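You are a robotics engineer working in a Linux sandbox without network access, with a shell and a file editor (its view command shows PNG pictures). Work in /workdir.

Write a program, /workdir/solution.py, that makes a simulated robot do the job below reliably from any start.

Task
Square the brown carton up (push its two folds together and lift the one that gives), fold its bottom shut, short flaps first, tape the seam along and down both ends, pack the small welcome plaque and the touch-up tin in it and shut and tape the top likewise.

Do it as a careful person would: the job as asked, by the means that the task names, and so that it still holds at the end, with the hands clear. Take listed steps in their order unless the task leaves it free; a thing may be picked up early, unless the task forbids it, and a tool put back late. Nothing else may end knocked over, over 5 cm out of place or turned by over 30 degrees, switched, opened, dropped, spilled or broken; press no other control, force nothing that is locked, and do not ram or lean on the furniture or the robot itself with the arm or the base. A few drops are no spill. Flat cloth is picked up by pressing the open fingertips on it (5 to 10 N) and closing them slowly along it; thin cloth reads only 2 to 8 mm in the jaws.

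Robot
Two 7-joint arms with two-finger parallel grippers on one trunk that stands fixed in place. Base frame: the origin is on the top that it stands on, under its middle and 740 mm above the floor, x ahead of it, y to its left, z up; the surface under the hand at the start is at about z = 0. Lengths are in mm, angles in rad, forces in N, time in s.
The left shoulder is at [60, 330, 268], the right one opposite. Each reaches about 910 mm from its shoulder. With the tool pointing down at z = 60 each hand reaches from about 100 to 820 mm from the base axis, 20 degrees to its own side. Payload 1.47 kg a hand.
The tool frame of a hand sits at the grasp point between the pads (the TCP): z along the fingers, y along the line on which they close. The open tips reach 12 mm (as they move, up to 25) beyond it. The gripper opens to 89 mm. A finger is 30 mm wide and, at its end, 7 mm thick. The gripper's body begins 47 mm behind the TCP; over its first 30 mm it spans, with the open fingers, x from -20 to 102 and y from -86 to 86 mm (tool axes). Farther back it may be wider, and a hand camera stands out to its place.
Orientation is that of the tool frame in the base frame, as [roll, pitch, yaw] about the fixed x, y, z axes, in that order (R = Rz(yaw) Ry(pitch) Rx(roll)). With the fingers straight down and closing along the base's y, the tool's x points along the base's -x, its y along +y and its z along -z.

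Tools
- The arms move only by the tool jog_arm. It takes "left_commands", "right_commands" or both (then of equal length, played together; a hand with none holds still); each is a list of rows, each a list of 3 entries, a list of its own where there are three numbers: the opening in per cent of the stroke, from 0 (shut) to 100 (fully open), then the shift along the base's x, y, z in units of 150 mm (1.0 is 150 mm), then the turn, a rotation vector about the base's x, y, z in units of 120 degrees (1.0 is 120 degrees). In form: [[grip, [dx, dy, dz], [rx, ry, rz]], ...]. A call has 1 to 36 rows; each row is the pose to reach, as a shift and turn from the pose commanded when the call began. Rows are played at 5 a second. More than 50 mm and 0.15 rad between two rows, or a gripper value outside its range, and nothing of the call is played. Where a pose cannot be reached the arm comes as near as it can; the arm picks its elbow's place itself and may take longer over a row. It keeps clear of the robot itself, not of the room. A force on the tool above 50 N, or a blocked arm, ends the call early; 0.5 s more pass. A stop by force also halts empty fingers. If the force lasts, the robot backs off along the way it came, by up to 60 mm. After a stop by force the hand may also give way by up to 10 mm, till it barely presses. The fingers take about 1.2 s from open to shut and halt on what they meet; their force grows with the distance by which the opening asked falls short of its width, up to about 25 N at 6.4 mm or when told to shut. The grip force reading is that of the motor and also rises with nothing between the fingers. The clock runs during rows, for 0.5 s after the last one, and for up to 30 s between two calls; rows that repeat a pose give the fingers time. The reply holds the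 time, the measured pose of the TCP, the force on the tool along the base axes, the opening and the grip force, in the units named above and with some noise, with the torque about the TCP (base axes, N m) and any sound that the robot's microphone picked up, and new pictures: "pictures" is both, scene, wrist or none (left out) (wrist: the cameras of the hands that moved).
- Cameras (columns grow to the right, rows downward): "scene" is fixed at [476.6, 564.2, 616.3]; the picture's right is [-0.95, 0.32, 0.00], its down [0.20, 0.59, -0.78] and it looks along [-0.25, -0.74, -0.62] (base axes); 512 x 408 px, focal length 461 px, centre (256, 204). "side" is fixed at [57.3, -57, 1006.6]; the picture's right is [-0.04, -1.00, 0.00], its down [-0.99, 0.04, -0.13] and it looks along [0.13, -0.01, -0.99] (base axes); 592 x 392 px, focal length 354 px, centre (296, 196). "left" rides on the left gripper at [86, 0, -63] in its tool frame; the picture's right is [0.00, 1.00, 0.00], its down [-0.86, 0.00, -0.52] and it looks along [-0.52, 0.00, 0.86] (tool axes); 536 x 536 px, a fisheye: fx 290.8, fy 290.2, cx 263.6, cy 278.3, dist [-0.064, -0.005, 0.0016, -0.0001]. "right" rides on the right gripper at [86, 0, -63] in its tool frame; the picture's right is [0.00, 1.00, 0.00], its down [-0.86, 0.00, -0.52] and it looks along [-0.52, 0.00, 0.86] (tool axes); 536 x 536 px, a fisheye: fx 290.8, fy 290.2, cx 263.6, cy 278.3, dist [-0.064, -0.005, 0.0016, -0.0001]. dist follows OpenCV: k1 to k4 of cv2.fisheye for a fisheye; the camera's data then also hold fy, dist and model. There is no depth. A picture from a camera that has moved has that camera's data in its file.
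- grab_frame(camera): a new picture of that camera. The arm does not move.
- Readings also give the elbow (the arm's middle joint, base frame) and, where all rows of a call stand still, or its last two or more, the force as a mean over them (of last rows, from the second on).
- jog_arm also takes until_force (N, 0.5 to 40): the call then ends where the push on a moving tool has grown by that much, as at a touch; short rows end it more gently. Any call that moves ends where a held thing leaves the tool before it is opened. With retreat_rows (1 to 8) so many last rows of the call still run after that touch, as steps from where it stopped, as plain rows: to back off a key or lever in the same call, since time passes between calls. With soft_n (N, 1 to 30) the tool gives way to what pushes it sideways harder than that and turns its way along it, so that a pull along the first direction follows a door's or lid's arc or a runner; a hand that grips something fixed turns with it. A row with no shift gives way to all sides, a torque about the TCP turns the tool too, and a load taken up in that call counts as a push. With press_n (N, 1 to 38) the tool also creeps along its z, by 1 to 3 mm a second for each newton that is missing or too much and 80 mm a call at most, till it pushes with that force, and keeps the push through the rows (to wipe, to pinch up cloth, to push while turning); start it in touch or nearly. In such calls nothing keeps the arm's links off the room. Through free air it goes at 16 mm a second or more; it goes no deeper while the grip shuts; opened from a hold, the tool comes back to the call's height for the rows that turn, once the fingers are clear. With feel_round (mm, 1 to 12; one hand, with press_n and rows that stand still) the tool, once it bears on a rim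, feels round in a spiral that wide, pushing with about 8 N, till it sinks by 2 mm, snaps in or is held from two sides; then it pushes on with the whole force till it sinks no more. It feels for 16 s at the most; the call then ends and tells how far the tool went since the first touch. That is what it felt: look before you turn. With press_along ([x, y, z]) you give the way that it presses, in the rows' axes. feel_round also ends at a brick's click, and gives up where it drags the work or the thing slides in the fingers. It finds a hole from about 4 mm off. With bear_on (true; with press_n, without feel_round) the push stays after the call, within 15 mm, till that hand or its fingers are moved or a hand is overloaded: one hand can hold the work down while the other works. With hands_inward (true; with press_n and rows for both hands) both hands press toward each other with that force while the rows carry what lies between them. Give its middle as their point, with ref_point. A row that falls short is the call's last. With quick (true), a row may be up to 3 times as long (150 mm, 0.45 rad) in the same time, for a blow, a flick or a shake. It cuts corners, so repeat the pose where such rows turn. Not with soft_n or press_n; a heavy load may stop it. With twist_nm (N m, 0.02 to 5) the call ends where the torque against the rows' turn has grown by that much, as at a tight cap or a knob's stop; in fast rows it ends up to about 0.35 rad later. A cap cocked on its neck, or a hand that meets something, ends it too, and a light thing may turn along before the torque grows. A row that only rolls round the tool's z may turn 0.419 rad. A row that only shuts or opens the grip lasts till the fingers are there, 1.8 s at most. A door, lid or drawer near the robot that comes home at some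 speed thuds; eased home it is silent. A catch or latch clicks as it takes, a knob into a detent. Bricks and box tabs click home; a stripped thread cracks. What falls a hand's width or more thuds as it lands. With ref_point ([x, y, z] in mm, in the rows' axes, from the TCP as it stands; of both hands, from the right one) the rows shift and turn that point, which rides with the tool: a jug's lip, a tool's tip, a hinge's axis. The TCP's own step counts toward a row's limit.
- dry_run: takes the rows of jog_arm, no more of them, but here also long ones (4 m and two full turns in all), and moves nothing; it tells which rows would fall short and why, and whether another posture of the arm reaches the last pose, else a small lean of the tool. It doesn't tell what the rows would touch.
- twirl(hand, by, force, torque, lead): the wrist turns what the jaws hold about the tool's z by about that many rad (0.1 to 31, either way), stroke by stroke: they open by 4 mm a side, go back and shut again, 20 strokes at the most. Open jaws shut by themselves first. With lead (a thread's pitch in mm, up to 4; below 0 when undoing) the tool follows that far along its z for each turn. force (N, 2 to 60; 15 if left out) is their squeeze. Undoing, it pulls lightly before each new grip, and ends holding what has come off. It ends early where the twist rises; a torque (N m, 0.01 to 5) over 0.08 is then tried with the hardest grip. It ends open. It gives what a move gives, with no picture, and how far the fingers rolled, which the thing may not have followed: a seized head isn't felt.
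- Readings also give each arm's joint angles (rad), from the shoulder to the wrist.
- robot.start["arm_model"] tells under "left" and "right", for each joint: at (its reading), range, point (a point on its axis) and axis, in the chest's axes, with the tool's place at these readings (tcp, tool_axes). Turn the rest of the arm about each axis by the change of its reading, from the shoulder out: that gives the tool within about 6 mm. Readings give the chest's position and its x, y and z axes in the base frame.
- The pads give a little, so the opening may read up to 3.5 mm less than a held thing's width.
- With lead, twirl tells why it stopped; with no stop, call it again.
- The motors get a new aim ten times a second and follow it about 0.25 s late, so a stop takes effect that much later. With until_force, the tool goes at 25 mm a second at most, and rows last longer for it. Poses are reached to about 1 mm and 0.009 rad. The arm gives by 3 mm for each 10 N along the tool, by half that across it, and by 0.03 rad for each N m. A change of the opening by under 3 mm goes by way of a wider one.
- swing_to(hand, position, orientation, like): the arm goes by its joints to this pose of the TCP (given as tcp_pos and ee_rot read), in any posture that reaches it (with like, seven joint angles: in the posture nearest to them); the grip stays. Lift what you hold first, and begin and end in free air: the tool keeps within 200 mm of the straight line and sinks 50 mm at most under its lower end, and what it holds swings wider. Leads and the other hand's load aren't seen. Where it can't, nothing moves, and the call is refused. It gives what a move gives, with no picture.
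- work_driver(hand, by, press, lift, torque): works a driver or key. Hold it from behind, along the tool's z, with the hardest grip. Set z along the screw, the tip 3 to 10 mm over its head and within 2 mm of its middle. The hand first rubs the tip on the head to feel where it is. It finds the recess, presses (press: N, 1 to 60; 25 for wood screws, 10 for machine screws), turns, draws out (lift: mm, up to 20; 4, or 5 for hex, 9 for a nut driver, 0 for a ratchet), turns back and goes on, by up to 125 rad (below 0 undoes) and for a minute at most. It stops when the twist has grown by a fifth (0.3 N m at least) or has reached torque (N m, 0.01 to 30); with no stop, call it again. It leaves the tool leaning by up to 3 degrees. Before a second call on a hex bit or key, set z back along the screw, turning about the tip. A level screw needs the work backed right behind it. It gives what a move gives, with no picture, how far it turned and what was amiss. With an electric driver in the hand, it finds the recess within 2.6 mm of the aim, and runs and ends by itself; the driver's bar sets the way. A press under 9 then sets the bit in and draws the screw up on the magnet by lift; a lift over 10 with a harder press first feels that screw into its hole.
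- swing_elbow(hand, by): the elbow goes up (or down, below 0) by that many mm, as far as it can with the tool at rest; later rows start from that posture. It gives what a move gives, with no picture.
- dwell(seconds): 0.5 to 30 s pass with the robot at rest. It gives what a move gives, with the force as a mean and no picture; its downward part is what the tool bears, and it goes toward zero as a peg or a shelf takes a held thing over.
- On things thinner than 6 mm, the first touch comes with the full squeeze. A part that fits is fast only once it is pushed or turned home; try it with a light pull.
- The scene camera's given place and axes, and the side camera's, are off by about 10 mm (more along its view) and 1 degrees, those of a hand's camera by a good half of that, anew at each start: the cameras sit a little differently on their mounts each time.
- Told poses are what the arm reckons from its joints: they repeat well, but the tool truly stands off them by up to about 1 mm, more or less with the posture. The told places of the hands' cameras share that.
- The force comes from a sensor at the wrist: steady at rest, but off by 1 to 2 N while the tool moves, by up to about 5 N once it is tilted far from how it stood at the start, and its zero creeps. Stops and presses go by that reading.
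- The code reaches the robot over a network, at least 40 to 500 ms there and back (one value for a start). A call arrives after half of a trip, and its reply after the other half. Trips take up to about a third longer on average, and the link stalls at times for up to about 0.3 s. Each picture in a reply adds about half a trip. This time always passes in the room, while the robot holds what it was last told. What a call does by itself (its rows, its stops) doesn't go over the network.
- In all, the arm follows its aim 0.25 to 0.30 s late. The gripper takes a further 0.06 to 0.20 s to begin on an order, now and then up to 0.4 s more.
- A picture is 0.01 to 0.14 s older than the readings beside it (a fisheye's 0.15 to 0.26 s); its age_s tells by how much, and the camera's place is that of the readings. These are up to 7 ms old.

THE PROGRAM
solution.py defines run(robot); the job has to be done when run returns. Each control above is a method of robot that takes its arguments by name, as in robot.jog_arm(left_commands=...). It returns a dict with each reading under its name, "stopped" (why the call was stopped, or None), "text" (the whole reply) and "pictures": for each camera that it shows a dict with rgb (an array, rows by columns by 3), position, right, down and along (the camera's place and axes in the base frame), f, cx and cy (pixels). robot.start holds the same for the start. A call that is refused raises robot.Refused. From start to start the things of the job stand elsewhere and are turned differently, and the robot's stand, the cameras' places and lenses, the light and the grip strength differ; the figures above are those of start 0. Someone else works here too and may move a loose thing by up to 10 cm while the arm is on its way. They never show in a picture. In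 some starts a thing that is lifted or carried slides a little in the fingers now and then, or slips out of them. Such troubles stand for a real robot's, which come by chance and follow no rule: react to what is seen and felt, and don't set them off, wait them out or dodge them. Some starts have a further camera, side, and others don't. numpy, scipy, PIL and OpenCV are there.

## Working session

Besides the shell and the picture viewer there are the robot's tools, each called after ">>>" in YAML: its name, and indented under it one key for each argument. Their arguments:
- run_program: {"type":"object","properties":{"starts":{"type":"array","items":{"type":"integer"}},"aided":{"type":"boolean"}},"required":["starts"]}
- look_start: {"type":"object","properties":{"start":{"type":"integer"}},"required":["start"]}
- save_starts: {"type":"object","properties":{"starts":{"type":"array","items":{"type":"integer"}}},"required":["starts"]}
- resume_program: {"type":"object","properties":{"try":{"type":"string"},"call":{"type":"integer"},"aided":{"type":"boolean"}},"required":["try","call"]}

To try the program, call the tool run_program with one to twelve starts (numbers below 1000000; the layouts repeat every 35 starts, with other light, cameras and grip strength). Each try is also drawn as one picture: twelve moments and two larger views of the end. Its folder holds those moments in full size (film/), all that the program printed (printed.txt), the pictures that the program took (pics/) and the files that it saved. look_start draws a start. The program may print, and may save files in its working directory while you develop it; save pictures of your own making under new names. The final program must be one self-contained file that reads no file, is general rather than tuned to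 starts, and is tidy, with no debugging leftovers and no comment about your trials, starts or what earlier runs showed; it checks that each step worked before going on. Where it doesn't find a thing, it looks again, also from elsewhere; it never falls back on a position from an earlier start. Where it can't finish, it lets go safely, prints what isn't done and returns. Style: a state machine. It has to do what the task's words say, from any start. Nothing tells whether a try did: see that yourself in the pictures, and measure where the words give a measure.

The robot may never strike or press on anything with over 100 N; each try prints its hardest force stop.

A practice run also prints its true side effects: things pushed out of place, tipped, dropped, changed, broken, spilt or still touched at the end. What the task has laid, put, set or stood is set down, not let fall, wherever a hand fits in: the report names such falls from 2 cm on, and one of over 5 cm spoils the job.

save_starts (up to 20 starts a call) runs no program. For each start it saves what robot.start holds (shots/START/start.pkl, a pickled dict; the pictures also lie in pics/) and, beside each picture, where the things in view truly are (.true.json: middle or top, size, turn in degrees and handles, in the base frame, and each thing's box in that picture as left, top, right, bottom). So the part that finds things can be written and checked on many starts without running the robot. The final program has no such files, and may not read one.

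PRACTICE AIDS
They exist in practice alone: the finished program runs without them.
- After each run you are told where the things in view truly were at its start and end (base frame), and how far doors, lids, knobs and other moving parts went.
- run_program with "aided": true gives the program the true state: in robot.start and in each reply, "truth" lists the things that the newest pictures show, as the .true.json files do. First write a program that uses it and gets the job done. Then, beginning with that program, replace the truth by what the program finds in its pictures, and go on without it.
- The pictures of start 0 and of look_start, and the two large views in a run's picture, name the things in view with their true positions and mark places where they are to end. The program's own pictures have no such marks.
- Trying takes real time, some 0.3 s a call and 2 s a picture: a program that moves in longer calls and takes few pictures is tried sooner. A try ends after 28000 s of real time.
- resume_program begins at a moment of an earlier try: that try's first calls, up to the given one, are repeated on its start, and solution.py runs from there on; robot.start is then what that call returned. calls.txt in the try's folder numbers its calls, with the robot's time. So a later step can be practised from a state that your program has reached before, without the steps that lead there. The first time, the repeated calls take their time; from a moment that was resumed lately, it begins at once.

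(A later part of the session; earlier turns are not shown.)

```bash
cd /workdir && cat src/80_job.py
```

```text
# ---------------------------------------------------------------- the job

def surroundings(side, width=690):
    """What the arms keep out of at this bench: its shelves, walls and rack, and the leaflet's stand.
    side 1: the robot faces the wall; -1: it has the wall behind it. width: how far off the rack is."""
    bench = Pose() if side > 0 else Pose.flat(295, 0, 180)
    fixed = [((455, -900, 375), (900, 10, 620)), ((465, -900, 920), (900, 150, 1200)),
             ((700, -900, 0), (900, 900, 1200)), ((-900, -900, 0), (170, -width, 1200)),
             ((-900, -1200, 0), (900, -830, 1200))]
    stand, end = (Block((0, -480, 0), (200, y, 305), bench @ Pose(x * X, turn(Y, 29.5)))
                  for x, y in ((348, 75), (440, 165)))
    return {("room", side): [Block(*corners, bench) for corners in fixed] + [stand], ("doubtful", side): [end]}


def viewpoints(hand):
    """Poses from which a hand looks over the table, the most telling first."""
    side, back, ahead = SIDE[hand], axes((sind(10), 0, -cosd(10)), X), axes(-Z, -X)
    return [Pose((260, 150 * side, 400), from_end(hand, 22)), Pose((250, 230 * side, 340), back),
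            Pose((330, 200 * side, 330), ahead), Pose((250, 460 * side, 330), back),
            Pose((200, 110 * side, 380), back), Pose((330, 400 * side, 330), ahead)]


# For each side that the robot may face: where things are out of the way and easy to take.
PARKING = {1: {PLAQUE: [(560, 255), (460, 305), (600, 305)], TIN: [(395, 212), (400, 300)], GUN: [(60, -565, 8)]},
           -1: {PLAQUE: [(-255, -280), (-285, -280)], TIN: [(-165, -200)], GUN: [(320, 195, 135)]}}
STANDING_PLACE = {1: Pose.flat(230, -500, 180), -1: Pose.flat(330, 230)}
TURNS = {PLAQUE: (0, 180), TIN: range(0, 360, 45)}
GRASPS = {PLAQUE: [from_above(4, yaw, offset, lean) for offset in (0, 35, -35, 60, -60) for lean in (0, 20, -20)
                   for yaw in TURNS[PLAQUE]],
          TIN: [from_above(22, yaw, 0, lean) for lean in (0, 20, -20) for yaw in TURNS[TIN]],
          GUN: [from_above(12, yaw, 40, lean) for lean in (0, -20, 15) for yaw in (0, 180)]}
GRASPS.update({name: [STANCES[name] @ grasp.turned(turn(X, roll), 27 * Z) for grasp in [GUN_GRASP] + GRASPS[GUN]]
               for name, roll in ((ON_NOSE, 0), (ON_HUB, 180))})
BENCH_PLACE, TAPING_PLACE = Pose.flat(BENCH, 0), Pose.flat(205, -35, -2)
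# The angles of the flaps (left, right, far, near) at each stage.
OPEN, SHORT_HALF, SHORT_IN = (0, 0, 0, 0), (42, 42, 0, 0), (84, 84, 0, 0)
AJAR, SHUT = (86, 86, 42, 42), (90, 90, 90, 90)


def alike(name, *poses):
    """The poses in which a thing lies just as it does in one of these."""
    return [pose @ Pose.flat(0, 0, yaw) for pose in poses for yaw in TURNS.get(name, [0])]


def distance(name, pose, blocks):
    """How far a thing in this pose stays from the blocks."""
    return min([(block.distance(pose.at(HULL[name][:, :3])) - HULL[name][:, 3]).min() for block in blocks] + [np.inf])


class Job:
    """The state machine. Each state looks, acts, checks and gives the next state."""

    ATTEMPTS = 6

    def __init__(self, robot):
        self.rig = Rig(robot)
        self.lying = {}         # where the loose things were last seen
        self.held = {}          # for each hand, what it holds and how
        self.side = self.box = self.doubted = self.gun_home = self.taper = None
        self.retry = None       # the state that follows trouble
        self.waiting = None     # the state that waits for a fallen gun
        self.end = "bottom"
        self.to_do = ["square the carton up", "fold the bottom shut", "tape the bottom", "pack the plaque",
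                      "pack the tin", "fold the top shut", "tape the top"]
        self.entered = []

    def run(self):
        state = self.survey
        while state:
            if self.attempts(state) >= self.ATTEMPTS:
                return self.give_up()
            log("STATE", state.__name__)  # DEV
            self.entered.append((state, self.end))
            self.retry = state
            try:
                state = state()
            except (Trouble, self.rig.robot.Refused) as trouble:
                print(f"{state.__name__} ({self.end}): {trouble}")
                log("TROUBLE", trouble)  # DEV
                self.back_off()
                state = self.retry
                if self.side and GUN not in self.lying and state != self.right_gun:
                    self.waiting, state = state, self.right_gun
        print("The carton is packed and taped.")

    def attempts(self, state):
        return self.entered.count((state, self.end))

    def done(self, task):
        self.to_do = [other for other in self.to_do if other != task]

    def back_off(self):
        """Takes both hands off the work."""
        rig = self.rig
        for hand in HANDS:
            if hand in self.held and not holds(rig, hand, self.held[hand][0]):
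                self.lying.pop(self.held.pop(hand)[0], None)
                rig.load[hand] = np.zeros((0, 4))
            if hand not in self.held and 1.5 < rig.width(hand) < 10:
                rig.set_grip(hand, 20)
            if rig.aim[hand].p[2] < 260:
                rig.shift(hand, 15 * Z - 25 * rig.aim[hand].R[:, 2], step=10)
                rig.shift(hand, min(130, 290 - rig.aim[hand].p[2]) * Z, until_force=15)

    def give_up(self):
        for hand, (name, _) in list(self.held.items()):
            try:
                self.put(hand, self.gun_home if name == GUN else self.lying[name])
            except (Trouble, self.rig.robot.Refused) as trouble:
                print(f"The {name} could not be put down: {trouble}")
        print("Not done: " + ", ".join(self.to_do or ["put the tape gun back"]))

    # ------------------------------------------------------------ looking

    def looks(self, least=1):
        """Ever more views, from one viewpoint after another."""
        views = []
        for poses in zip(*map(viewpoints, HANDS)):
            try:
                views = views + self.rig.look_from({hand: pose for hand, pose in zip(HANDS, poses) if hand not in self.held})
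            except NoWay:
                continue
            if len(views) >= least:
                yield views

    def spot(self, name, views):
        """Looks for a loose thing in these views and notes where it lies."""
        taken = [block for other in (PLAQUE, GUN) if other != name for block in self.rig.blocks.get(other, [])]
        figure = (name in self.lying and recognise(name, self.lying[name], views)) or find(name, views, taken)
        seen(self.rig, name, figure, views)  # DEV
        if figure:
            self.note(name, figure.pose)
        return figure

    def note(self, name, pose):
        self.lying[name] = pose
        self.rig.blocks[name] = [Block(*corners, pose) for corners in OUTLINE[name]]

    def locate(self, name):
        need(any(self.spot(name, views) for views in self.looks()), f"the {name} is not to be seen")
        return self.lying[name]

    def still_there(self, name, *hands):
        figure = recognise(name, self.lying[name], self.rig.look(*hands))
        return figure and self.lying[name].gap(figure.pose)[0] < 8

    def locate_carton(self, figure_of, shapes):
        """Fits the opened carton in each of these shapes, the likeliest first: where it is expected,
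        then farther from there. Gives the shape that it has, and the views."""
        for views in self.looks():
            for offsets in ([(0, 0)], [(x, y) for x in (-70, 0, 70) for y in (-70, 0, 70)]):
                figures = [figure_of(self.box.shifted((x, y, 0)), shape) for shape in shapes for x, y in offsets]
                for figure in figures:
                    fit([figure], views, (30, 18, 10, 6, 4))
                figure = max(figures, key=lambda one: one.match + 0.02 * (one is figures[0]))
                seen(self.rig, "box", figure, views)  # DEV
                if shows(figure, 40):
                    self.box = figure.pose.shifted(self.box.p[2] * Z)
                    self.rig.blocks[CARTON] = [Block(*bounds(figure.build(*figure.values[3:])), figure.pose)]
                    return figure.values[3:], views
        raise Trouble("the carton does not look as it should")

    def locate_box(self, *shapes):
        shape, views = self.locate_carton(box_figure, shapes)
        return shape[1:], views

    def box_to(self, place, *shapes, slack=25):
        """Finds the standing carton and, if it is too far from the place, slides it there. Gives its flaps."""
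        goal = place.shifted(self.box.p[2] * Z)
        for _ in range(3):
            flaps, _ = self.locate_box(*shapes)
            if np.dot(self.box.gap(goal), (1, 120)) < slack:
                return flaps
            slide_carton(self.rig, self.box, goal, LID + 8 + 80 * cosd(flaps.min()))
            self.box = goal
        raise Trouble("the carton does not follow the hands")

    # ------------------------------------------------------------ handling loose things

    def handler(self, name):
        """The hand on whose side of the bench a thing belongs."""
        return LEFT if (self.side > 0) == (name in (PLAQUE, TIN)) else RIGHT

    def take(self, hand, name, grasps):
        """Picks a thing up with the first of these grasps that can be reached."""
        rig = self.rig
        rig.set_grip(hand, opening(name, 25))
        for _ in range(3):
            pose = self.lying.get(name) or self.locate(name)
            self.make_way(hand, pose)
            grasp = grasps[rig.travel(hand, *[descent(pose @ one) for one in grasps], ignore=[name])]
            if not self.spot(name, rig.look(hand)):
                self.locate(name)
            elif pose.gap(self.lying[name])[0] < 12:
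                break
        else:
            raise Trouble(f"the {name} is not where it was seen")
        pose = min(alike(name, self.lying[name]), key=lambda one: one.gap(pose)[1])
        grip_thing(rig, hand, name, pose @ grasp)
        self.held[hand] = name, grasp
        if name == GUN:
            self.gun_home = self.gun_home or pose
            self.taper = Taper(rig) if grasp is GUN_GRASP else None
        lift_thing(rig, hand, name, grasp)

    def make_way(self, hand, pose):
        """The other hand withdraws if this one has to work on its side or under it."""
        if SIDE[hand] * pose.p[1] < -60 or pose.gap(self.rig.aim[OTHER[hand]])[0] < 220:
            self.rig.travel(OTHER[hand], [viewpoints(OTHER[hand])[3]])

    def put(self, hand, *places):
        name, grasp = self.held[hand]
        self.make_way(hand, places[0])
        self.note(name, put_down(self.rig, hand, name, self.taper.grasp if grasp is GUN_GRASP and self.taper else grasp,
                                 alike(name, *places)))
        del self.held[hand]

    def grasps_for(self, name, places):
        """Some grasps with which a thing can be taken and set down at one of these places."""
        hand, pose = self.handler(name), self.lying.get(name) or self.locate(name)
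        return list(itertools.islice((
            grasp for grasp in GRASPS.get(name, []) if self.rig.reaches(hand, descent(pose @ grasp), [name])
            and any(self.rig.reaches(hand, descent(goal @ grasp), [name]) for goal in alike(name, *places))), 8))

    def bring(self, name, *places):
        """Puts a thing at one of these places, with the hand that has it or else the one on whose side it belongs."""
        hand = next((hand for hand, (thing, _) in self.held.items() if thing == name), None)
        if not hand:
            hand, grasps = self.handler(name), self.grasps_for(name, places)
            if not grasps:
                self.rig.blocks.pop(("doubtful", self.side), None)
                raise NoWay(f"the {hand} hand cannot move the {name}")
            self.take(hand, name, grasps)
        self.put(hand, *places)

    def park(self, name):
        others = [block for other in (PLAQUE, TIN) if other != name for block in self.rig.blocks.get(other, [])]
        places = [Pose.flat(*place) for place in PARKING[self.side][name]]
        self.bring(name, *[place for place in places if distance(name, place, others) > 15] or places)

    def fetch(self, hand, name, grasps):
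        """Gets a thing into the hand with one of these grasps, by way of its parking place if need be."""
        if hand in self.held and self.held[hand][1] in grasps:
            return
        if not self.held:
            with contextlib.suppress(NoWay):
                return self.take(hand, name, grasps)
        self.park(name)
        self.take(hand, name, grasps)

    def within(self, name):
        """Where a loose thing lies in the carton's frame, if it lies inside."""
        place = self.box.inverse().at((self.lying.get(name) or self.locate(name)).p)
        return place if not self.held and (np.abs(place[:2]) < (85, 120)).all() else None

    def pack(self, name, x):
        self.locate_box(OPEN)
        if self.within(name) is None:
            hand = self.handler(name)
            self.fetch(hand, name, GRASPS[name][:len(TURNS[name])])
            if not set_inside(self.rig, hand, name, self.box, self.held[hand][1], x):
                self.park(name)
                raise Trouble(f"the {name} does not get down to the carton's floor")
            del self.held[hand]
            self.lying[name] = self.box @ Pose(x * X)
        self.rig.blocks.pop(name, None)
        self.done(f"pack the {name}")

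    # ------------------------------------------------------------ the states

    def survey(self):
        """Finds the things, and from them how the hands' cameras truly sit."""
        rig = self.rig
        rig.blocks = {**surroundings(1), **surroundings(-1), "unseen": [Block((-900, -900, 0), (900, 900, 60))]}
        rig.set_grips(100, 100)
        for views in self.looks(6):
            for pose in search(Figure(BROWN, flat_parts), views, LOOKS[CARTON][2], [], 1):
                fit([Figure(BROWN, flat_parts, pose)], views, mounts=rig.mounts.values())
            figures = {name: self.spot(name, views) for name in THINGS}
            if all(figures.values()):
                fit(figures.values(), views, mounts=rig.mounts.values())
                self.side = facing(figures[CARTON].pose)
                gun_reach = np.abs(figures[GUN].pose.at(HULL[GUN][:, :3])[:, 1]) + HULL[GUN][:, 3]
                rig.blocks = surroundings(self.side, max(690, gun_reach[1] + 115, gun_reach.max() + 60))
                for name, figure in figures.items():
                    self.note(name, figure.pose)
                    seen(rig, name, figure, views)  # DEV
                return self.clear_bench
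        raise Trouble("not to be seen: " + ", ".join(name for name in THINGS if name not in self.lying))

    def clear_bench(self):
        """Moves the loose things out of the room that the carton and the hands need."""
        flat = self.lying[CARTON]
        needed = [Block((-160, -330, 0), (160, 165, 50), pose) for pose in (flat, squaring_place(flat))]
        needed.append(Block((110, -450, 0), (345, 450, 50)))
        for name, blocks in ((PLAQUE, needed), (TIN, needed), (GUN, [Block((235, -400, 0), (345, 0, 50))])):
            if distance(name, self.lying.get(name) or self.locate(name), blocks) < 0:
                self.park(name)
        return self.centre_carton

    def centre_carton(self):
        """Drags the flat carton to its place, aiming past it by as much as it has fallen short."""
        aim = None
        for _ in range(4):
            flat = self.locate(CARTON)
            goal = squaring_place(flat)
            way, angle = flat.gap(goal)
            if way < 8 and angle < 0.055:
                return self.square_carton
            aim = aim @ flat.inverse() @ goal if aim and way < 20 and angle < 0.2 else goal
            drag_flat(self.rig, flat, aim, self.check_flat)
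            self.note(CARTON, goal)
        raise Trouble("the flat carton does not follow the hands")

    def check_flat(self):
        """Makes sure from close by that the flat carton still lies there; if it did after all, not again."""
        flat = self.lying[CARTON]
        if not self.doubted or self.doubted.gap(flat)[0] > 4:
            self.doubted = flat
            need(self.still_there(CARTON, *HANDS), "the carton has been moved")

    def square_carton(self):
        flat, self.retry = self.lying[CARTON], self.centre_carton
        square_up(self.rig, flat, (1.5, 0, -1.5)[self.attempts(self.square_carton) % 3], self.check_flat)
        self.box = Pose.flat(*flat.p[:2], wrap(flat.yaw, 180), 89)
        self.rig.blocks[CARTON] = [Block((-137, -160, -89), (137, 160, 89), self.box)]
        return self.stand_bottom_up

    def stand_bottom_up(self):
        (angle,), _ = self.locate_carton(lambda tube, shape: Figure(BROWN, tube_parts, tube, shape, [10]), [[90]])
        need(abs(angle - 90) < 35, "the carton has not stayed open")
        stand_carton(self.rig, self.box, self.side)
        self.done("square the carton up")
        self.expect_box(BENCH_PLACE.shifted(ON_FLAPS * Z))
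        return self.fold_short

    def expect_box(self, box):
        self.box, self.rig.blocks[CARTON] = box, carton_block(box)

    def fold_short(self):
        self.box_to(BENCH_PLACE, OPEN, SHORT_HALF, SHORT_IN)
        fold_short_flaps(self.rig, self.box, 150 if self.end == "bottom" else 138)
        return self.fold_long

    def fold_long(self):
        flaps = self.box_to(BENCH_PLACE, SHORT_IN, (0, 84, 0, 0), (84, 0, 0, 0), AJAR, slack=35)
        if flaps[:2].min() < 30:
            return self.fold_short
        if flaps[2:].min() < 25:
            fold_long_flaps(self.rig, self.box, flaps[2])
        return self.tack

    def tack(self):
        if self.held:
            self.park(GUN)
        if self.box_to(TAPING_PLACE, AJAR, SHUT, slack=15)[2:].min() < 15:
            return self.fold_long
        self.done(f"fold the {self.end} shut")
        self.fetch(RIGHT, GUN, [GUN_GRASP])
        self.taper.tack(self.box)
        return self.tape

    def tape(self):
        self.retry = self.tape_again
        _, views = self.locate_box(SHUT, AJAR)
        log("tack share", tape_share(self.box, views, range(-60, -25, 8), [LID]))  # DEV
        if tape_share(self.box, views, range(-60, -25, 8), [LID]) < 0.4:
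            return self.tack
        self.fetch(RIGHT, GUN, [GUN_GRASP])
        self.taper.strip(self.box)
        return self.return_gun

    def tape_again(self):
        if self.held:
            self.park(GUN)
        self.box_to(TAPING_PLACE, SHUT, AJAR, slack=15)
        return self.tape

    def right_gun(self):
        """Gets a fallen gun onto its proper side again. From its hub it is first stood on its nose;
        one that stands where it cannot be gripped is tipped over."""
        names = [name for name, _ in self.held.values()] or (
            name for views in self.looks(6) for name in (GUN, *STANCES) if self.spot(name, views))
        name, rig = next(iter(names), None), self.rig
        need(name, "the tape gun is not to be seen")
        if name == GUN:
            return self.waiting
        pose, goals = self.lying[name], [Pose.flat(*PARKING[self.side][GUN][0])]
        if name == ON_HUB:
            goals = [STANDING_PLACE[self.side] @ Pose.flat(0, 0, yaw) @ STANCES[ON_NOSE] for yaw in range(0, 360, 30)]
        goals = [goal @ STANCES[name].inverse() for goal in goals]
        if self.held or name == ON_HUB or self.grasps_for(name, goals):
            self.bring(name, *goals)
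        else:
            room = [distance(name, tipped(pose, way), rig.blocks[CARTON] + ARM_FEET) for way in (-1, 1)]
            tip_over(rig, self.handler(name), name, pose, -1 if room[0] > min(room[1], -10) else 1)
        del self.lying[name], rig.blocks[name]
        return self.right_gun

    def return_gun(self):
        if self.end == "bottom" and self.side > 0:
            self.park(GUN)
            return self.inspect_tape
        try:
            self.bring(GUN, self.gun_home)
        except NoWay:
            self.park(GUN)
            self.bring(GUN, self.gun_home)
        self.gun_home = None
        return self.inspect_tape

    def inspect_tape(self):
        _, views = self.locate_box(SHUT)
        shares = [tape_share(self.box, views, range(-115, 116, 10), [LID])]
        shares += [tape_share(self.box, views, [y], LID - np.arange(10, 41, 6)) for y in (124, -124)]
        log("tape shares", shares)  # DEV
        if shares[0] < 0.85 or min(shares) < 0.6:
            return self.tape_again
        self.done(f"tape the {self.end}")
        return self.turn_upright if self.end == "bottom" else None

    def turn_upright(self):
        self.box_to(BENCH_PLACE, SHUT, slack=15)
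        flip_carton(self.rig, self.box)
        self.expect_box(BENCH_PLACE.shifted(LID * Z))
        self.end = "top"
        return self.pack_plaque

    def pack_plaque(self):
        self.pack(PLAQUE, 0)
        return self.make_room

    def make_room(self):
        beyond = self.within(PLAQUE)[0] > 5
        push_plaque_aside(self.rig, self.handler(PLAQUE), self.box @ Pose.flat(0, 0, 180 * beyond))
        self.lying[PLAQUE] = self.box @ Pose((55 if beyond else -55) * X)
        return self.pack_tin

    def pack_tin(self):
        self.pack(TIN, -5 * np.sign(self.box.inverse().at(self.lying[PLAQUE].p)[0]))
        return self.fold_short


def run(robot):
    Job(robot).run()
```

```bash
cd /workdir && cat src/10_geometry.py src/20_arms.py
```

```text
import contextlib
import functools
import itertools
import re

import cv2
import numpy as np
from scipy import ndimage, optimize
from scipy.spatial.transform import Rotation

X, Y, Z = np.eye(3)
HANDS = LEFT, RIGHT = "left", "right"
SIDE = {LEFT: 1, RIGHT: -1}
OTHER = {LEFT: RIGHT, RIGHT: LEFT}


class Trouble(Exception):
    """A step did not work."""


class NoWay(Trouble):
    """An arm cannot get somewhere."""


def need(condition, complaint):
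    if not condition:
        raise Trouble(complaint)


# ---------------------------------------------------------------- geometry

def vec(*values):
    return np.array(values, float)


def norm(v):
    return np.linalg.norm(v, axis=-1)


def unit(v):
    v = np.asarray(v, float)
    return v / norm(v)[..., None]


def sind(degrees):
    return np.sin(np.radians(degrees))


def cosd(degrees):
    return np.cos(np.radians(degrees))


def wrap(degrees, period=360):
    return (degrees + period / 2) % period - period / 2


def turn(axis, degrees):
    return Rotation.from_rotvec(unit(axis) * np.radians(degrees)).as_matrix()


def rotvec(matrix):
    return Rotation.from_matrix(matrix).as_rotvec()


def axes(z, x):
    """The orientation with this z whose x lies as near to the given x as it can."""
    z = unit(z)
    x = unit(np.asarray(x, float) - z * np.dot(x, z))
    return np.column_stack([x, np.cross(z, x), z])


class Pose:
    """A rigid placement; `a @ b` chains placements, `a.at(points)` maps points."""

    def __init__(self, p=(0, 0, 0), R=np.eye(3)):
        self.p, self.R = np.array(p, float), np.array(R, float)

    @staticmethod
    def flat(x, y, yaw=0.0, z=0.0):
        return Pose((x, y, z), turn(Z, yaw))

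    @property
    def yaw(self):
        return np.degrees(np.arctan2(self.R[1, 0], self.R[0, 0]))

    def __matmul__(self, other):
        return Pose(self.at(other.p), self.R @ other.R)

    def at(self, points):
        return np.asarray(points, float) @ self.R.T + self.p

    def balls(self, balls):
        """Maps rows of (x, y, z, radius)."""
        return np.column_stack([self.at(balls[:, :3]), balls[:, 3]])

    def inverse(self):
        return Pose(-self.R.T @ self.p, self.R.T)

    def shifted(self, by):
        return Pose(self.p + by, self.R)

    def turned(self, R, about):
        return Pose(about + R @ (self.p - about), R @ self.R)

    def gap(self, other):
        return norm(other.p - self.p), norm(rotvec(other.R @ self.R.T))

    def toward(self, other, share):
        part = Rotation.from_rotvec(share * rotvec(other.R @ self.R.T)).as_matrix()
        return Pose(self.p + share * (other.p - self.p), part @ self.R)


def line(start, end, step=35.0, step_turn=0.13):
    """Poses after `start` up to `end`, no farther apart than the steps."""
    way, angle = start.gap(end)
    count = int(max(1, np.ceil(way / step), np.ceil(angle / step_turn)))
    return [start.toward(end, k / count) for k in range(1, count + 1)]


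def placed(R, local, where):
    """The pose of orientation R that brings its own point `local` to `where`."""
    return Pose(np.asarray(where, float) - R @ np.asarray(local, float), R)


# ---------------------------------------------------------------- the arms' shape and reach

LOW = vec(-3.054, -2.024, -3.054, -0.052, -3.054, -1.658, -3.054)
HIGH = vec(3.054, 2.059, 3.054, 3.159, 3.054, 3.106, 3.054)
# The postures in which steps begin: upper arm and wrist not flipped, so that the ways between them are short.
USUAL = vec(-2.5, -1.75, -1.8, 1.0, -1.8, 0.4, -2.85), vec(2.5, 1.4, 1.8, 3.1, 1.8, 2.6, 2.85)
LINKS = ((0, 0, 268), (-90, 0, 0), (90, 0, 293), (90, 52.5, 0),
         (90, 77.5, 342.5), (90, 0, 0), (-90, 76, 247))      # twist, length, offset
# Balls that cover an arm: link, centre in that link's frame, radius.
BALLS = np.array([
    (0, 0, 0, -45, 58), (0, 0, 45, -10, 58), (1, 0, -20, 85, 55), (1, 0, -85, 65, 58),
    (1, 0, -150, 15, 56), (2, 5, 0, -85, 52), (2, 40, 0, -20, 58), (2, 52, -45, 0, 52),
    (3, 10, -10, 75, 52), (3, 50, -60, 55, 55), (3, 77, -115, 10, 52),
    (4, 0, 0, -175, 48), (4, 0, 15, -120, 48), (4, 0, 55, -70, 42), (4, 0, 65, 0, 48),
    (5, 0, 0, 0, 48), (5, 40, 0, 0, 52), (6, 0, 0, -250, 44), (6, 0, 0, -205, 44),
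    (6, 0, 0, -160, 46), (6, 0, 22, -115, 40), (6, 0, -22, -115, 40), (6, 0, 26, -70, 34),
    (6, 0, -26, -70, 34), (6, -42, 0, -98, 27), (6, 52, 0, -103, 16), (6, 88, 0, -78, 22),
    (6, 0, 0, -20, 22), (6, 0, 0, 8, 17)], float)
JAW_BALLS = np.array([(0, 66, -62, 22), (0, -66, -62, 22), (0, 50, -25, 18), (0, -50, -25, 18),
                      (0, 48, -3, 15), (0, -48, -3, 15)], float)
CAMERA = Pose((86, 0, -63), turn(Y, -31.1))     # z: its view; x: up in its picture


def joint_signs(hand):
    """The left arm is the mirror image of the right one."""
    return vec(-SIDE[hand], 1, -SIDE[hand], -1, -SIDE[hand], 1, -SIDE[hand])


def link_frames(hand, q):
    """Origins (n, 7, 3) and axes (n, 7, 3, 3) of the links; the last is the tool."""
    angles = np.atleast_2d(q) * joint_signs(hand) + vec(0, 0, 0, np.pi, 0, 0, 0)
    count = len(angles)
    origins, frames = np.empty((count, 7, 3)), np.empty((count, 7, 3, 3))
    p = np.tile(vec(60, 330 * SIDE[hand], 0), (count, 1))
    x, y, z = (np.tile(axis, (count, 1)) for axis in (X, Y, Z))
    cosines, sines = np.cos(angles), np.sin(angles)
    for k, (twist, length, offset) in enumerate(LINKS):
        if twist:
            y, z = (z, -y) if twist > 0 else (-z, y)
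        p = p + length * x + offset * z
        c, s = cosines[:, k, None], sines[:, k, None]
        x, y = c * x + s * y, c * y - s * x
        origins[:, k] = p
        frames[:, k, :, 0], frames[:, k, :, 1], frames[:, k, :, 2] = x, y, z
    return origins, frames


def tool_pose(hand, q):
    origins, frames = link_frames(hand, q)
    return Pose(origins[0, 6], frames[0, 6])


def reach(hand, pose, q, rounds=6, ease=0.0):
    """Moves each posture in q to the tool pose; gives them and which got there."""
    q = np.atleast_2d(q).astype(float)
    for k in range(rounds + 1):
        origins, frames = link_frames(hand, q)
        error = np.hstack([(pose.p - origins[:, 6]) / 300,
                           rotvec(pose.R @ frames[:, 6].transpose(0, 2, 1))])
        there = norm(error) < 2e-3
        if k == rounds or (there.all() and not ease):
            return q, there
        spin = frames[..., 2] * joint_signs(hand)[:, None]
        slope = np.concatenate([np.cross(spin, origins[:, 6:] - origins) / 300, spin], 2)
        jacobian = slope.transpose(0, 2, 1)
        inverse = slope @ np.linalg.inv(jacobian @ slope + 1e-3 * np.eye(6))
        step = inverse @ error[..., None]
        if ease and k < rounds - 5:
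            strain = ((2 * q - HIGH - LOW) / (HIGH - LOW)) ** 5
            step -= ease * (np.eye(7) - inverse @ jacobian) @ strain[..., None]
        step = step[..., 0]
        step *= np.minimum(1, 0.5 / (np.abs(step).max(1, keepdims=True) + 1e-9))
        q = np.clip(q + step, LOW, HIGH)


def joint_room(q):
    return np.minimum(q - LOW, HIGH - q).min(-1)


def poise(hand, q):
    """How far the elbow is over the tool and the tool from being upturned: below zero, swing_to
    takes another posture than the one that is asked."""
    origins, frames = link_frames(hand, q)
    return np.column_stack([origins[:, 3, 2] - origins[:, 6, 2] - 20, 55 - 200 * frames[:, 6, 2, 2]])


def arm_balls(hand, q, extra):
    """Centres (n, m, 3), radii and links of an arm's balls with `extra` ones on its tool."""
    balls = np.vstack([BALLS, np.column_stack([np.full(len(extra), 6), extra])])
    links = balls[:, 0].astype(int)
    if hand == "left":
        balls[np.isin(links, (0, 2, 4)), 2] *= -1
        balls[np.isin(links, (1, 3, 5)), 3] *= -1
    origins, frames = link_frames(hand, q)
    centres = origins[:, links] + np.einsum("nmij,mj->nmi", frames[:, links], balls[:, 1:4])
    return centres, balls[:, 4], links


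class Block:
    """A box to keep clear of, between two corners in the frame `pose`."""

    def __init__(self, corner, opposite, pose=Pose()):
        corner, opposite = vec(*corner), vec(*opposite)
        self.to_local = (pose @ Pose((corner + opposite) / 2)).inverse()
        self.half = np.abs(opposite - corner) / 2

    def distance(self, points):
        over = np.abs(self.to_local.at(points)) - self.half
        return norm(np.maximum(over, 0)) + np.minimum(over.max(-1), 0)


MAST = [Block((-110, -32, 0), (65, 32, 118)), Block((-130, -70, 720), (45, 70, 900))]
ARM_FEET = [Block((10, y - 50, 0), (110, y + 50, 200)) for y in (-330, 330)]


def post_distance(points, x, y, height, radius):
    above = np.maximum(points[..., 2] - height, 0)
    return np.sqrt((points[..., 0] - x) ** 2 + (points[..., 1] - y) ** 2 + above ** 2) - radius


def ball_gaps(centres, radii, other_centres, other_radii):
    apart = norm(centres[:, :, None] - other_centres[:, None])
    return (apart - radii[:, None] - other_radii).min((1, 2))


class Space:
    """The free space of one arm: what it carries, the other arm and the room."""

    def __init__(self, hand, extra, other, blocks):
        self.hand, self.extra, self.other, self.blocks = hand, extra, other, blocks

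    def gaps(self, q):
        """For each posture, the gaps to the table, to the arm itself and to each obstacle."""
        centres, radii, links = arm_balls(self.hand, q, self.extra)
        side, number, far = SIDE[self.hand], np.arange(len(links)), links >= 4
        table = (centres[..., 2] - radii - 20 * (radii > 39))[:, links > 1].min(1)
        itself = (post_distance(centres[:, far], 60, 330 * side, 200, 58) - np.maximum(radii[far], 35)).min(1)
        for outer, inner, slack in ((number >= 13, links <= 1, 15), (number >= len(BALLS), links <= 3, 0),
                                    (links == 6, links <= 3, 15)):
            itself = np.minimum(itself, slack + ball_gaps(centres[:, outer], radii[outer],
                                                          centres[:, inner], radii[inner]))
        distances = [post_distance(centres, 0, 0, 1200, 28), post_distance(centres, 0, 0, 30, 52),
                     post_distance(centres, 60, -330 * side, 200, 58)]
        distances += [block.distance(centres) for block in MAST + self.blocks]
        gaps = [table, itself] + [(distance - radii)[:, links > 0].min(1) for distance in distances]
        if self.other is not None:
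            gaps.append(ball_gaps(centres[:, links > 1], radii[links > 1], *self.other))
        return np.column_stack(gaps)

    def clearance(self, q, border=None):
        """The least gap in each posture; past the y of `border` is the other arm's room."""
        gaps = self.gaps(q)
        least = np.minimum(gaps[:, 0] + 35, gaps[:, 1:].min(1))
        if border is None:
            return least
        centres, radii, _ = arm_balls(self.hand, q, self.extra)
        return np.minimum(least, 2 * (SIDE[self.hand] * (centres[..., 1] - border) - radii).min(1))

    def postures(self, poses, now, seeds, beside=None):
        """(merit, posture) at the first pose from which the arm follows them all, best first.
        `beside` has the poses that the other hand goes through meanwhile."""
        random = np.random.default_rng(0)
        q = np.vstack([now, now + random.normal(0, 0.5, (seeds // 4, 7)), random.uniform(*USUAL, (seeds, 7))])
        q, there = reach(self.hand, poses[0], np.clip(q, *USUAL), rounds=25, ease=0.08)
        first = q = q[there & (np.clip(q, *USUAL) == q).all(1)]
        if not len(q):
            return []
        room, clear, haste = joint_room(q), self.clearance(q), np.zeros(len(q))
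        borders = [(a.p[1] + b.p[1]) / 2 for a, b in zip(poses, beside or ())] or [-2000 * SIDE[self.hand]] * len(poses)
        for k in range(1, len(poses)):
            way = line(poses[k - 1], poses[k], 25, 0.12)
            for pose, border in zip(way, np.linspace(borders[k - 1], borders[k], len(way) + 1)[1:]):
                moved, there = reach(self.hand, pose, q)
                haste = np.maximum(haste, np.abs(moved - q).max(1))
                q = moved
                room = np.where(there, np.minimum(room, joint_room(q)), -1)
                clear = np.minimum(clear, self.clearance(q, border))
        merit = (4 * np.minimum(room, 0.4) + np.minimum(clear, 45) / 20 - 3 * np.maximum(haste - 0.2, 0)
                 - 0.15 * norm(first - now) - 0.1 * norm(first[:, [2, 4]])
                 + np.minimum(poise(self.hand, first)[:, 0] - 40, 0) / 50)
        usable = (room > 0.06) & (clear > 0) & (haste < 0.7)
        self.report = [(round(room[k], 2), round(clear[k]), round(haste[k], 2)) for k in np.argsort(-merit)[:2]]  # DEV
        return [(merit[k], first[k]) for k in np.argsort(-merit) if usable[k]]

    def raised(self, q):
        """Postures like q with the tool lifted, or drawn back and lifted."""
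        pose = tool_pose(self.hand, q)
        tries = [reach(self.hand, pose.shifted(up * Z - back * pose.R[:, 2]), q, 12)
                 for up, back in ((70, 0), (50, 50), (125, 0), (160, 20))]
        return [moved[0] for moved, there in tries if there[0]]

    def between(self, a, b, share=0.5, detour=0, noise=0):
        """A posture between a and b whose tool is between theirs in height, reach and tilt, too."""
        weights, middle = vec(1 - share, share), a + share * (b - a)
        origins, frames = link_frames(self.hand, [a, b, middle])
        out, R = (origins[:, 6] - origins[:, 0]) * (1, 1, 0), frames[2, 6]
        p = origins[0, 0] * (1, 1, 0) + unit(out[2]) * (weights @ norm(out[:2])) + weights @ origins[:2, 6, 2] * Z
        up = R @ unit(weights @ frames[:2, 6, 2] + 1e-6)
        q, there = reach(self.hand, Pose(p + detour, turn(Z, 180) @ turn(up + Z, 180) @ R), middle + noise, 12)
        return q[0] if there[0] else middle

    def stops(self, a, b, depth=3):
        """Postures after a up to b, so close that the tool neither soars nor sinks between them."""
        origins, frames = link_frames(self.hand, np.linspace(a, b, 9))
        tips, ups = origins[:, 6], frames[:, 6, 2]
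        bow = tips - np.linspace(tips[0], tips[-1], 9)
        if not depth or (norm(bow).max() < 110 and -30 < bow[:, 2].min() and bow[:, 2].max() < 60
                         and norm(ups - np.linspace(ups[0], ups[-1], 9)).max() < 0.45):
            return [b]
        middle = self.between(a, b)
        return self.stops(a, middle, depth - 1) + self.stops(middle, b, depth - 1)

    def way(self, start, end, random):
        """Postures that lead from start to end by straight, free stretches; or None."""
        def margins(q):
            gaps = self.gaps(q)
            return np.hstack([gaps - vec(80, 45, 45, *[30] * (gaps.shape[1] - 4), 55), poise(self.hand, q)])

        given = margins([start, end]) - 2

        def free(a, b):
            stops = [a] + self.stops(a, b)
            q = np.vstack([np.linspace(c, d, int(np.abs(d - c).max() / 0.06) + 2) for c, d in zip(stops, stops[1:])])
            eased = np.minimum(given[0] + 40 * norm(q - start)[:, None], given[1] + 40 * norm(q - end)[:, None])
            return (margins(q) >= np.minimum(eased, 0)).all()

        def shortened(path):
            short = [start]
            while path:
                k = next(k for k in range(len(path) - 1, -1, -1) if k == 0 or free(short[-1], path[k]))
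                short += self.stops(short[-1], path[k])
                path = path[k + 1:]
            return short

        def effort(path):
            highest = link_frames(self.hand, path)[0][:, 6, 2].max()
            return norm(np.diff(path, axis=0)).sum() + 0.3 * len(path) + highest / 100

        if free(start, end):
            return self.stops(start, end)
        trees, found = ([[start]], [[end]]), []
        aims = self.raised(start) + self.raised(end)
        for attempt in range(500):
            if len(found) > 3 or (found and attempt > 60):
                break
            if attempt < len(aims):
                aim = aims[attempt]
            else:
                aim = self.between(start, end, random.random(), random.normal((0, 0, 60), 60 + attempt / 3),
                                   random.normal(0, 0.2 + attempt / 300, 7))
                if (margins(aim) < 0).any() or (np.clip(aim, *USUAL) != aim).any():
                    continue
            joined = []
            for tree in trees:
                nearest = sorted(tree, key=lambda path: norm(path[-1] - aim) + 0.3 * len(path))[:2]
                path = next((path for path in nearest if free(path[-1], aim)), None)
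                if path is not None:
                    tree.append(path + [aim])
                    joined.append(path)
            if len(joined) == 2:
                found.append(shortened(joined[0][1:] + [aim] + joined[1][::-1]))
        return min(found, key=effort)[1:] if found else None
```

```bash
cd /workdir && cat src/30_rig.py src/40_view.py
```

```text
# ---------------------------------------------------------------- moving the robot

class Rig:
    """The robot's controls in terms of poses, with what has to be kept clear of."""

    def __init__(self, robot):
        self.robot, self.reply = robot, robot.start
        self.aim = {hand: self.pose(hand) for hand in HANDS}
        self.grip = {hand: min(100.0, self.width(hand) / 0.888) for hand in HANDS}
        self.load = {hand: np.zeros((0, 4)) for hand in HANDS}
        self.mounts = {hand: np.zeros(6) for hand in HANDS}
        self.blocks = {}
        self.sounds = []
        self.random = np.random.default_rng(1)

    def note(self, reply):
        self.reply = reply
        for told in reply["text"].splitlines():
            if told.startswith("heard:"):
                self.sounds += [sound.strip() for sound in told[6:].split(",")]

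    def pose(self, hand):
        R = Rotation.from_euler("xyz", self.reply[hand + "_ee_rot"]).as_matrix()
        return Pose(self.reply[hand + "_tcp_pos"], R)

    def joints(self, hand):
        return vec(*self.reply[hand + "_joint angles"])

    def width(self, hand):
        return self.reply[hand + "_gripper_width"]

    def force(self, hand):
        return vec(*self.reply.get(hand + "_mean force", self.reply[hand + "_force"]))

    def picture(self, camera):
        balls = [POSTS]
        for hand in HANDS:
            centres, radii, _ = arm_balls(hand, self.joints(hand), self.tool_balls(hand))
            balls.append(np.delete(np.column_stack([centres[0], radii]), [len(BALLS) - 2, len(BALLS) - 1], 0))
        return View(self.robot.grab_frame(camera=camera)["pictures"][camera], self.mounts[camera], np.vstack(balls))

    def look(self, *hands):
        self.rest()
        return [self.picture(hand) for hand in hands]

    def look_from(self, poses):
        self.travel_both({hand: [pose] for hand, pose in poses.items()})
        return self.look(*poses)

    def tool_balls(self, hand):
        jaws = JAW_BALLS * vec(1, 0.3 + 0.007 * self.grip[hand], 1, 1)
        return np.vstack([jaws, self.load[hand]])

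    def space(self, hand, ignore=(), alone=False):
        other = OTHER[hand]
        centres, radii, _ = arm_balls(other, self.joints(other), self.tool_balls(other))
        blocks = [block for name, some in self.blocks.items() if name not in ignore for block in some]
        return Space(hand, self.tool_balls(hand), None if alone else (centres, radii), blocks)

    def merely_let_go(self):
        """Whether the last call ended only because an empty hand left what it was touching."""
        return any(f"({hand} hand): the held thing left" in self.reply["text"] and not len(self.load[hand])
                   for hand in HANDS)

    def jog(self, paths, **options):
        """One call with a row for each pose; tells whether the hands got to the last."""
        starts = dict(self.aim)
        rows = {hand + "_commands": [[float(self.grip[hand]), ((pose.p - starts[hand].p) / 150).tolist(),
                                      (rotvec(pose.R @ starts[hand].R.T) / np.radians(120)).tolist()]
                                     for pose in path] for hand, path in paths.items()}
        self.note(self.robot.jog_arm(**rows, **options))
        self.aim.update({hand: path[-1] for hand, path in paths.items()})
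        astray = [hand for hand in HANDS if self.reply["stopped"]
                  or np.any(np.array(self.aim[hand].gap(self.pose(hand))) > (16, 0.12))]
        for hand in astray:
            self.aim[hand] = now = self.pose(hand)
            if hand in paths and "on the row's line" in self.reply["text"]:
                way = [pose for a, b in zip([starts[hand]] + paths[hand], paths[hand])
                       for pose in line(a, b, 0.3, 0.003)]
                self.aim[hand] = min(way, key=lambda pose: np.dot(pose.gap(now), (1, 20)))
        return not astray

    def play(self, paths, grips=None, **options):
        """Plays equally long lists of poses, one a hand; tells whether they ran to their end."""
        self.grip.update(grips or {})
        while all(paths.values()):
            lead = max(len(line(self.aim[hand], path[0], 45, 0.145)) for hand, path in paths.items())
            paths = {hand: [self.aim[hand].toward(path[0], k / lead) for k in range(1, lead)] + path
                     for hand, path in paths.items()}
            played = 36
            if not self.jog({hand: path[:played] for hand, path in paths.items()}, **options):
                if not self.merely_let_go():
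                    return False
                row = re.search(r"in row (\d+)", self.reply["text"])
                played = int(row[1]) - 1 if row else min(36, *map(len, paths.values())) - 1
            paths = {hand: path[played:] for hand, path in paths.items()}
        return True

    def move(self, hand, *poses, step=35.0, grip=None, **options):
        """One hand goes straight from pose to pose."""
        path = [self.aim[hand]]
        for pose in poses:
            path += line(path[-1], pose, step)
        return self.play({hand: path[1:]}, None if grip is None else {hand: grip}, **options)

    def move_both(self, poses, step=35.0, grips=None, **options):
        count = max(len(line(self.aim[hand], pose, step)) for hand, pose in poses.items())
        return self.play({hand: [self.aim[hand].toward(pose, k / count) for k in range(1, count + 1)]
                          for hand, pose in poses.items()}, grips, **options)

    def shift(self, hand, by, **options):
        return self.move(hand, self.aim[hand].shifted(by), **options)

    def set_grip(self, hand, opening):
        self.play({hand: [self.aim[hand]]}, {hand: opening})

    def set_grips(self, left, right):
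        if (left, right) != (self.grip[LEFT], self.grip[RIGHT]):
            self.move_both(self.aim, grips={LEFT: left, RIGHT: right})

    def bear(self, hand, along, force, zero, farthest=14):
        """Edges on until the hand pushes with this force; tells whether it does."""
        gone = 0
        for _ in range(10):
            lack = force + (self.force(hand) - zero) @ along
            if abs(lack) < 0.15 * force:
                return True
            step = np.clip(lack / 3, -5, 5)
            gone += step
            if gone > farthest:
                break
            self.shift(hand, step * along, step=2.5)
        return False

    def rest(self, seconds=0.5):
        self.note(self.robot.dwell(seconds=seconds))

    def swing(self, hand, q):
        """Goes straight in the joints to posture q; tells whether the arm took that posture.
        With the tool upturned or over the elbow, swing_to would choose another one: rows go there."""
        start = self.joints(hand)  # DEV
        pose, elbow = tool_pose(hand, q), link_frames(hand, q)[0][0, 3]
        if pose.R[2, 2] < 0.275 and pose.p[2] < elbow[2] - 20:
            with contextlib.suppress(self.robot.Refused):
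                self.note(self.robot.swing_to(hand=hand, position=pose.p.tolist(), like=q.tolist(),
                                              orientation=Rotation.from_matrix(pose.R).as_euler("xyz").tolist()))
                self.aim[hand] = pose
                if self.reply["stopped"]:
                    self.aim = {either: self.pose(either) for either in HANDS}
                    need(self.merely_let_go(), f"the {hand} arm was stopped on its way")
        if self.aim[hand] is not pose:
            log("ROWS", hand, start, q)  # DEV
            rest = [tool_pose(hand, posture) for posture in np.linspace(self.joints(hand), q, 7)[1:]]
            need(self.move(hand, *rest) or not self.reply["stopped"], f"the {hand} arm was stopped on its way")
        log("DEVIATES", hand, start, q, self.joints(hand)) if np.abs(self.joints(hand) - q).max() > 0.15 else 0  # DEV
        return np.abs(self.joints(hand) - q).max() < 0.3

    def reaches(self, hand, course, ignore):
        return bool(self.space(hand, ignore, alone=True).postures(course, self.joints(hand), 50))

    def travel(self, hand, *courses, ignore=(), alone=False, beside=None):
        """Goes by a free way to the first pose of one of the courses, in a posture that suits
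        its later poses. Earlier courses are preferred. Gives the number of the one taken."""
        along, space, now = self.space(hand, ignore, alone), self.space(hand), self.joints(hand)
        if len(courses[0]) == 1 and np.all(np.array(self.aim[hand].gap(courses[0][0])) < (12, 0.05)):
            return 0
        for seeds in (40 + 60 // len(courses), 240):
            choices = []
            for number, course in enumerate(courses):
                found = [(merit - 0.04 * number, number, q) for merit, q in along.postures(course, now, seeds, beside)]
                choices += [choice for choice in found if space.clearance(choice[2])[0] > -5][:3]
                if choices and max(choice[0] for choice in choices) > 3.4 - 0.06 * number:
                    break
            for _, number, q in sorted(choices, key=lambda choice: -choice[0])[:6]:
                way = space.way(self.joints(hand), q, self.random)
                if way and all(self.swing(hand, stop) for stop in way):
                    return number
        raise NoWay(f"the {hand} arm finds no way to {courses[0][0].p.round()}")

    def travel_both(self, courses, ignore=()):
        """Each hand goes to the first pose of its course; one that finds no way lets the other go first."""
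        def go(hand):
            self.travel(hand, courses[hand], ignore=ignore, alone=True, beside=courses.get(OTHER[hand]))

        first, *second = courses
        try:
            go(first)
        except NoWay:
            second.append(first)
        for hand in second:
            go(hand)


# ---------------------------------------------------------------- pictures

POSTS = np.array([(0, 0, z, 30) for z in range(120, 700, 35)] + [(0, 0, 25, 58), (0, 0, 70, 45)]
                 + [(x, 0, 90, 42) for x in (-80, -40, 0, 40)]
                 + [(60, y, z, 66 - z / 15) for y in (-330, 330) for z in range(0, 200, 40)], float)
MOUNT_DOUBT = vec(6, 6, 6, 0.01, 0.01, 0.01)        # how far a hand camera may sit off its told place


class View:
    """A hand camera's picture, with the balls of the robot that stand in it."""

    def __init__(self, picture, mount, balls):
        rgb = np.asarray(picture["rgb"], np.float32)
        self.mount, self.light = mount, np.log(cv2.GaussianBlur(rgb, (0, 0), 0.7) + 6)
        self.told = Pose(picture["position"], np.column_stack([picture[k] for k in ("right", "down", "along")]))
        self.centre, self.focal = vec(picture["cx"], picture["cy"]), vec(picture["f"], picture["fy"])
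        self.bend = np.append(picture["dist"][::-1], 1)
        self.balls = balls[norm(balls[:, :3] - self.told.p) > balls[:, 3] + 15]

    @property
    def pose(self):
        return self.told @ Pose(self.mount[:3], Rotation.from_rotvec(self.mount[3:]).as_matrix())

    def pixels(self, points):
        local = self.pose.inverse().at(points)
        aside = norm(local[..., :2]) + 1e-9
        angle = np.minimum(np.arctan2(aside, local[..., 2]), 1.6)
        return self.centre + self.focal * local[..., :2] * (angle * np.polyval(self.bend, angle ** 2) / aside)[..., None]

    def holds(self, pixels):
        size = vec(*self.light.shape[1::-1])
        return (np.abs(pixels - size / 2) < size / 2 - 4).all(-1) & (norm((pixels - self.centre) / self.focal) < 0.98)

    def sees(self, points):
        rays, centres = points - self.pose.p, self.balls[:, :3] - self.pose.p
        nearest = np.clip(unit(rays) @ centres.T, 0, norm(rays)[..., None])
        miss = norm(centres) ** 2 - 2 * nearest * (unit(rays) @ centres.T) + nearest ** 2
        return self.holds(self.pixels(points)) & (miss > self.balls[:, 3] ** 2).all(-1)

    def tint(self, colour, pixels):
        """How strongly these pixels show a colour, given as weights of log red, green and blue."""
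        return ndimage.map_coordinates(self.light @ colour, np.moveaxis(pixels, -1, 0)[::-1], order=1, mode="nearest")


def cuboid(corner, opposite):
    return np.stack(np.meshgrid(*zip(corner, opposite)), -1).reshape(-1, 3).astype(float)


def disc(x, y, z, radius):
    return np.array([(x + radius * cosd(a), y + radius * sind(a), z) for a in range(0, 360, 15)])


def bounds(parts):
    return np.vstack(parts).min(0), np.vstack(parts).max(0)


class Figure:
    """A thing as it shows: convex parts of one colour. Its values are x, y, yaw and those that
    `build` makes the parts from; `doubt` tells how far off each may be."""

    def __init__(self, colour, build, pose=Pose(), values=(), doubt=()):
        self.colour, self.build = colour, build
        self.values, self.doubt = vec(*pose.p[:2], pose.yaw, *values), vec(40, 40, 15, *doubt)
        self.match = self.seen = 0.0

    def placement(self, values):
        return Pose.flat(*values[:3])

    @property
    def pose(self):
        return self.placement(self.values)

    def corners(self, values):
        return self.placement(values).at(np.vstack(self.build(*values[3:])))

    def outline(self, view):
        """Visible points of the outline as weights of the corners, and their normals in the picture,
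        a pixel long or, close by, as long as a mm and a half."""
        corners = self.corners(self.values)
        rays = (corners - view.pose.p) @ axes(corners.mean(0) - view.pose.p, view.pose.R[:, 0])
        flat = (300 * rays[:, :2] / np.maximum(rays[:, 2:], 1)).astype(np.float32)
        firsts = np.cumsum([0] + [len(part) for part in self.build(*self.values[3:])])
        rims = [first + cv2.convexHull(flat[first:last], returnPoints=False)[:, 0]
                for first, last in zip(firsts, firsts[1:])]
        weights, tangents, pick = [], [], np.eye(len(corners))
        for rim in rims:
            for a, b in zip(rim, np.roll(rim, -1)):
                count = int(norm(flat[b] - flat[a]) / 6 + 0.8)
                for share in (np.arange(count) + 0.5) / max(count, 1):
                    weight = pick[a] + share * (pick[b] - pick[a])
                    x, y, depth = weight @ rays
                    beside = 300 * vec(x, y) / depth + 3 * unit(flat[b] - flat[a])[::-1] * (1, -1)
                    if all(cv2.pointPolygonTest(flat[other], beside, True) < -2 for other in rims):
                        weights.append(weight)
                        tangents.append(unit(corners[b] - corners[a]))
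        weights = np.reshape(weights, (-1, len(corners)))
        points = weights @ corners
        shown = view.sees(points)
        ahead = view.pixels(points + np.reshape(tangents, (-1, 3))) - view.pixels(points)
        normals = unit(ahead)[:, ::-1] * (1, -1) * np.maximum(1, 450 / norm(points - view.pose.p))[:, None]
        return weights[shown], normals[shown]


class HeldFigure(Figure):
    """A thing between the fingers. Its values are how far it has slid along the pads and turned in them."""

    def __init__(self, colour, build, grasp):
        super().__init__(colour, build)
        self.tool, self.grasp, self.doubt = Pose(), grasp, vec(15, 15, 20)

    def placement(self, values):
        return self.tool @ Pose((values[0], 0, values[1]), turn(Y, values[2])) @ self.grasp.inverse()


def find_edges(view, colour, pixels, normals, span):
    """How far along each normal the colour ends, and whether it does."""
    steps = np.arange(-span - 4, span + 4.1, 0.25)
    probes = pixels[:, None] + steps[:, None] * normals[:, None]
    fall = -14 * ndimage.gaussian_filter1d(view.tint(colour, probes), 4, order=1) * view.holds(probes)
    peak = (fall == ndimage.maximum_filter1d(fall, 9)) & (fall > 0.25) & (np.abs(steps) <= span)
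    best = (peak * np.minimum(fall, 0.7) * np.exp(-0.7 * (steps / span) ** 2)).argmax(1)
    return steps[best], peak.any(1)


def fit(figures, views, spans=(18, 10, 6, 4), mounts=()):
    """Moves the figures' outlines onto the edges in the views, correcting these camera mounts too."""
    unknowns = [(figure.values, figure.values.copy(), figure.doubt) for figure in figures]
    unknowns += [(mount, np.zeros(6), MOUNT_DOUBT) for mount in mounts]

    def outline_pixels():
        corners = {figure: figure.corners(figure.values) for figure in figures}
        return [view.pixels(weights @ corners[figure]) for figure, view, weights, _ in outlines]

    for span in spans:
        outlines = [(figure, view, *figure.outline(view)) for figure in figures for view in views]
        pixels = outline_pixels()
        offsets, found = map(np.concatenate, zip(*[find_edges(view, figure.colour, some, normals, span)
                                                   for (figure, view, _, normals), some in zip(outlines, pixels)]))
        pixels, normals, slopes = np.vstack(pixels), np.vstack([outline[3] for outline in outlines]), []
        for values, _, doubt in unknowns:
            for nudge in np.diag(doubt / 100):
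                values += nudge
                slopes.append(100 * ((np.vstack(outline_pixels()) - pixels) * normals).sum(1) / norm(normals) ** 2)
                values -= nudge
        slopes, left = np.array(slopes), offsets
        strain = np.concatenate([(values - expected) / doubt for values, expected, doubt in unknowns])
        for scale in np.geomspace(span, span / 5, 6):
            trust = 0.3 * found / (1 + (left / scale) ** 2)
            step = np.linalg.solve(slopes * trust @ slopes.T + np.eye(len(slopes)), slopes * trust @ offsets - strain)
            left = offsets - step @ slopes
        for values, _, doubt in unknowns:
            values += step[:len(values)] * doubt
            step = step[len(values):]
    for figure in figures:
        own = np.concatenate([np.full(len(weights), other is figure) for other, _, weights, _ in outlines])
        figure.seen = own.sum()
        figure.match = (own & found & (np.abs(left) < 2)).sum() / max(own.sum(), 1)


CELL = 4
GROUND = np.stack(np.meshgrid(np.arange(-360, 700, CELL), np.arange(-780, 780, CELL), [0], indexing="ij"), -1)[:, :, 0]


def likeness(part, colour, views, yaws):
    """For each yaw and place, how well a part stands out there in the views laid over each other on its level."""
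    points = GROUND + (part[:, 2].max() + part[:, 2].mean()) / 2 * Z
    shown = sights = np.zeros(points.shape[:2])
    for view in views:
        seen, tint = view.sees(points), view.tint(colour, view.pixels(points))
        if seen.any():
            shown, sights = shown + seen * np.clip(tint - np.median(tint[seen]), 0, 1), sights + seen
    shown = np.float32(shown / (sights + 0.5))
    half, scores = int(norm(part[:, :2]).max() / CELL) + 8, []
    for yaw in yaws:
        inside = np.zeros((2 * half + 1,) * 2, np.float32)
        cells = np.round((part @ turn(Z, yaw).T)[:, 1::-1] / CELL + half).astype(np.int32)
        cv2.fillConvexPoly(inside, cv2.convexHull(cells), 1)
        around = np.float32(np.abs(ndimage.distance_transform_edt(1 - inside) - 3.5) < 2)
        scores.append(cv2.filter2D(shown, -1, inside / inside.sum() - around / around.sum()))
    return scores


def search(figure, views, yaws, taken, count=5):
    """The likeliest poses of a thing on the table."""
    scores = np.mean([likeness(part, figure.colour, views, yaws) for part in figure.build()], 0)
    best, poses = np.max(scores, 0), []
    for block in taken:
        best[block.distance(GROUND) < 15] = 0
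    for _ in range(count):
        cell = np.unravel_index(best.argmax(), best.shape)
        if best[cell] > 0.12:
            poses.append(Pose.flat(*GROUND[cell][:2], yaws[np.argmax([score[cell] for score in scores])]))
            poses[-1].score = best[cell]  # DEV
        best[norm(GROUND - GROUND[cell]) < 60] = 0
    return poses
```

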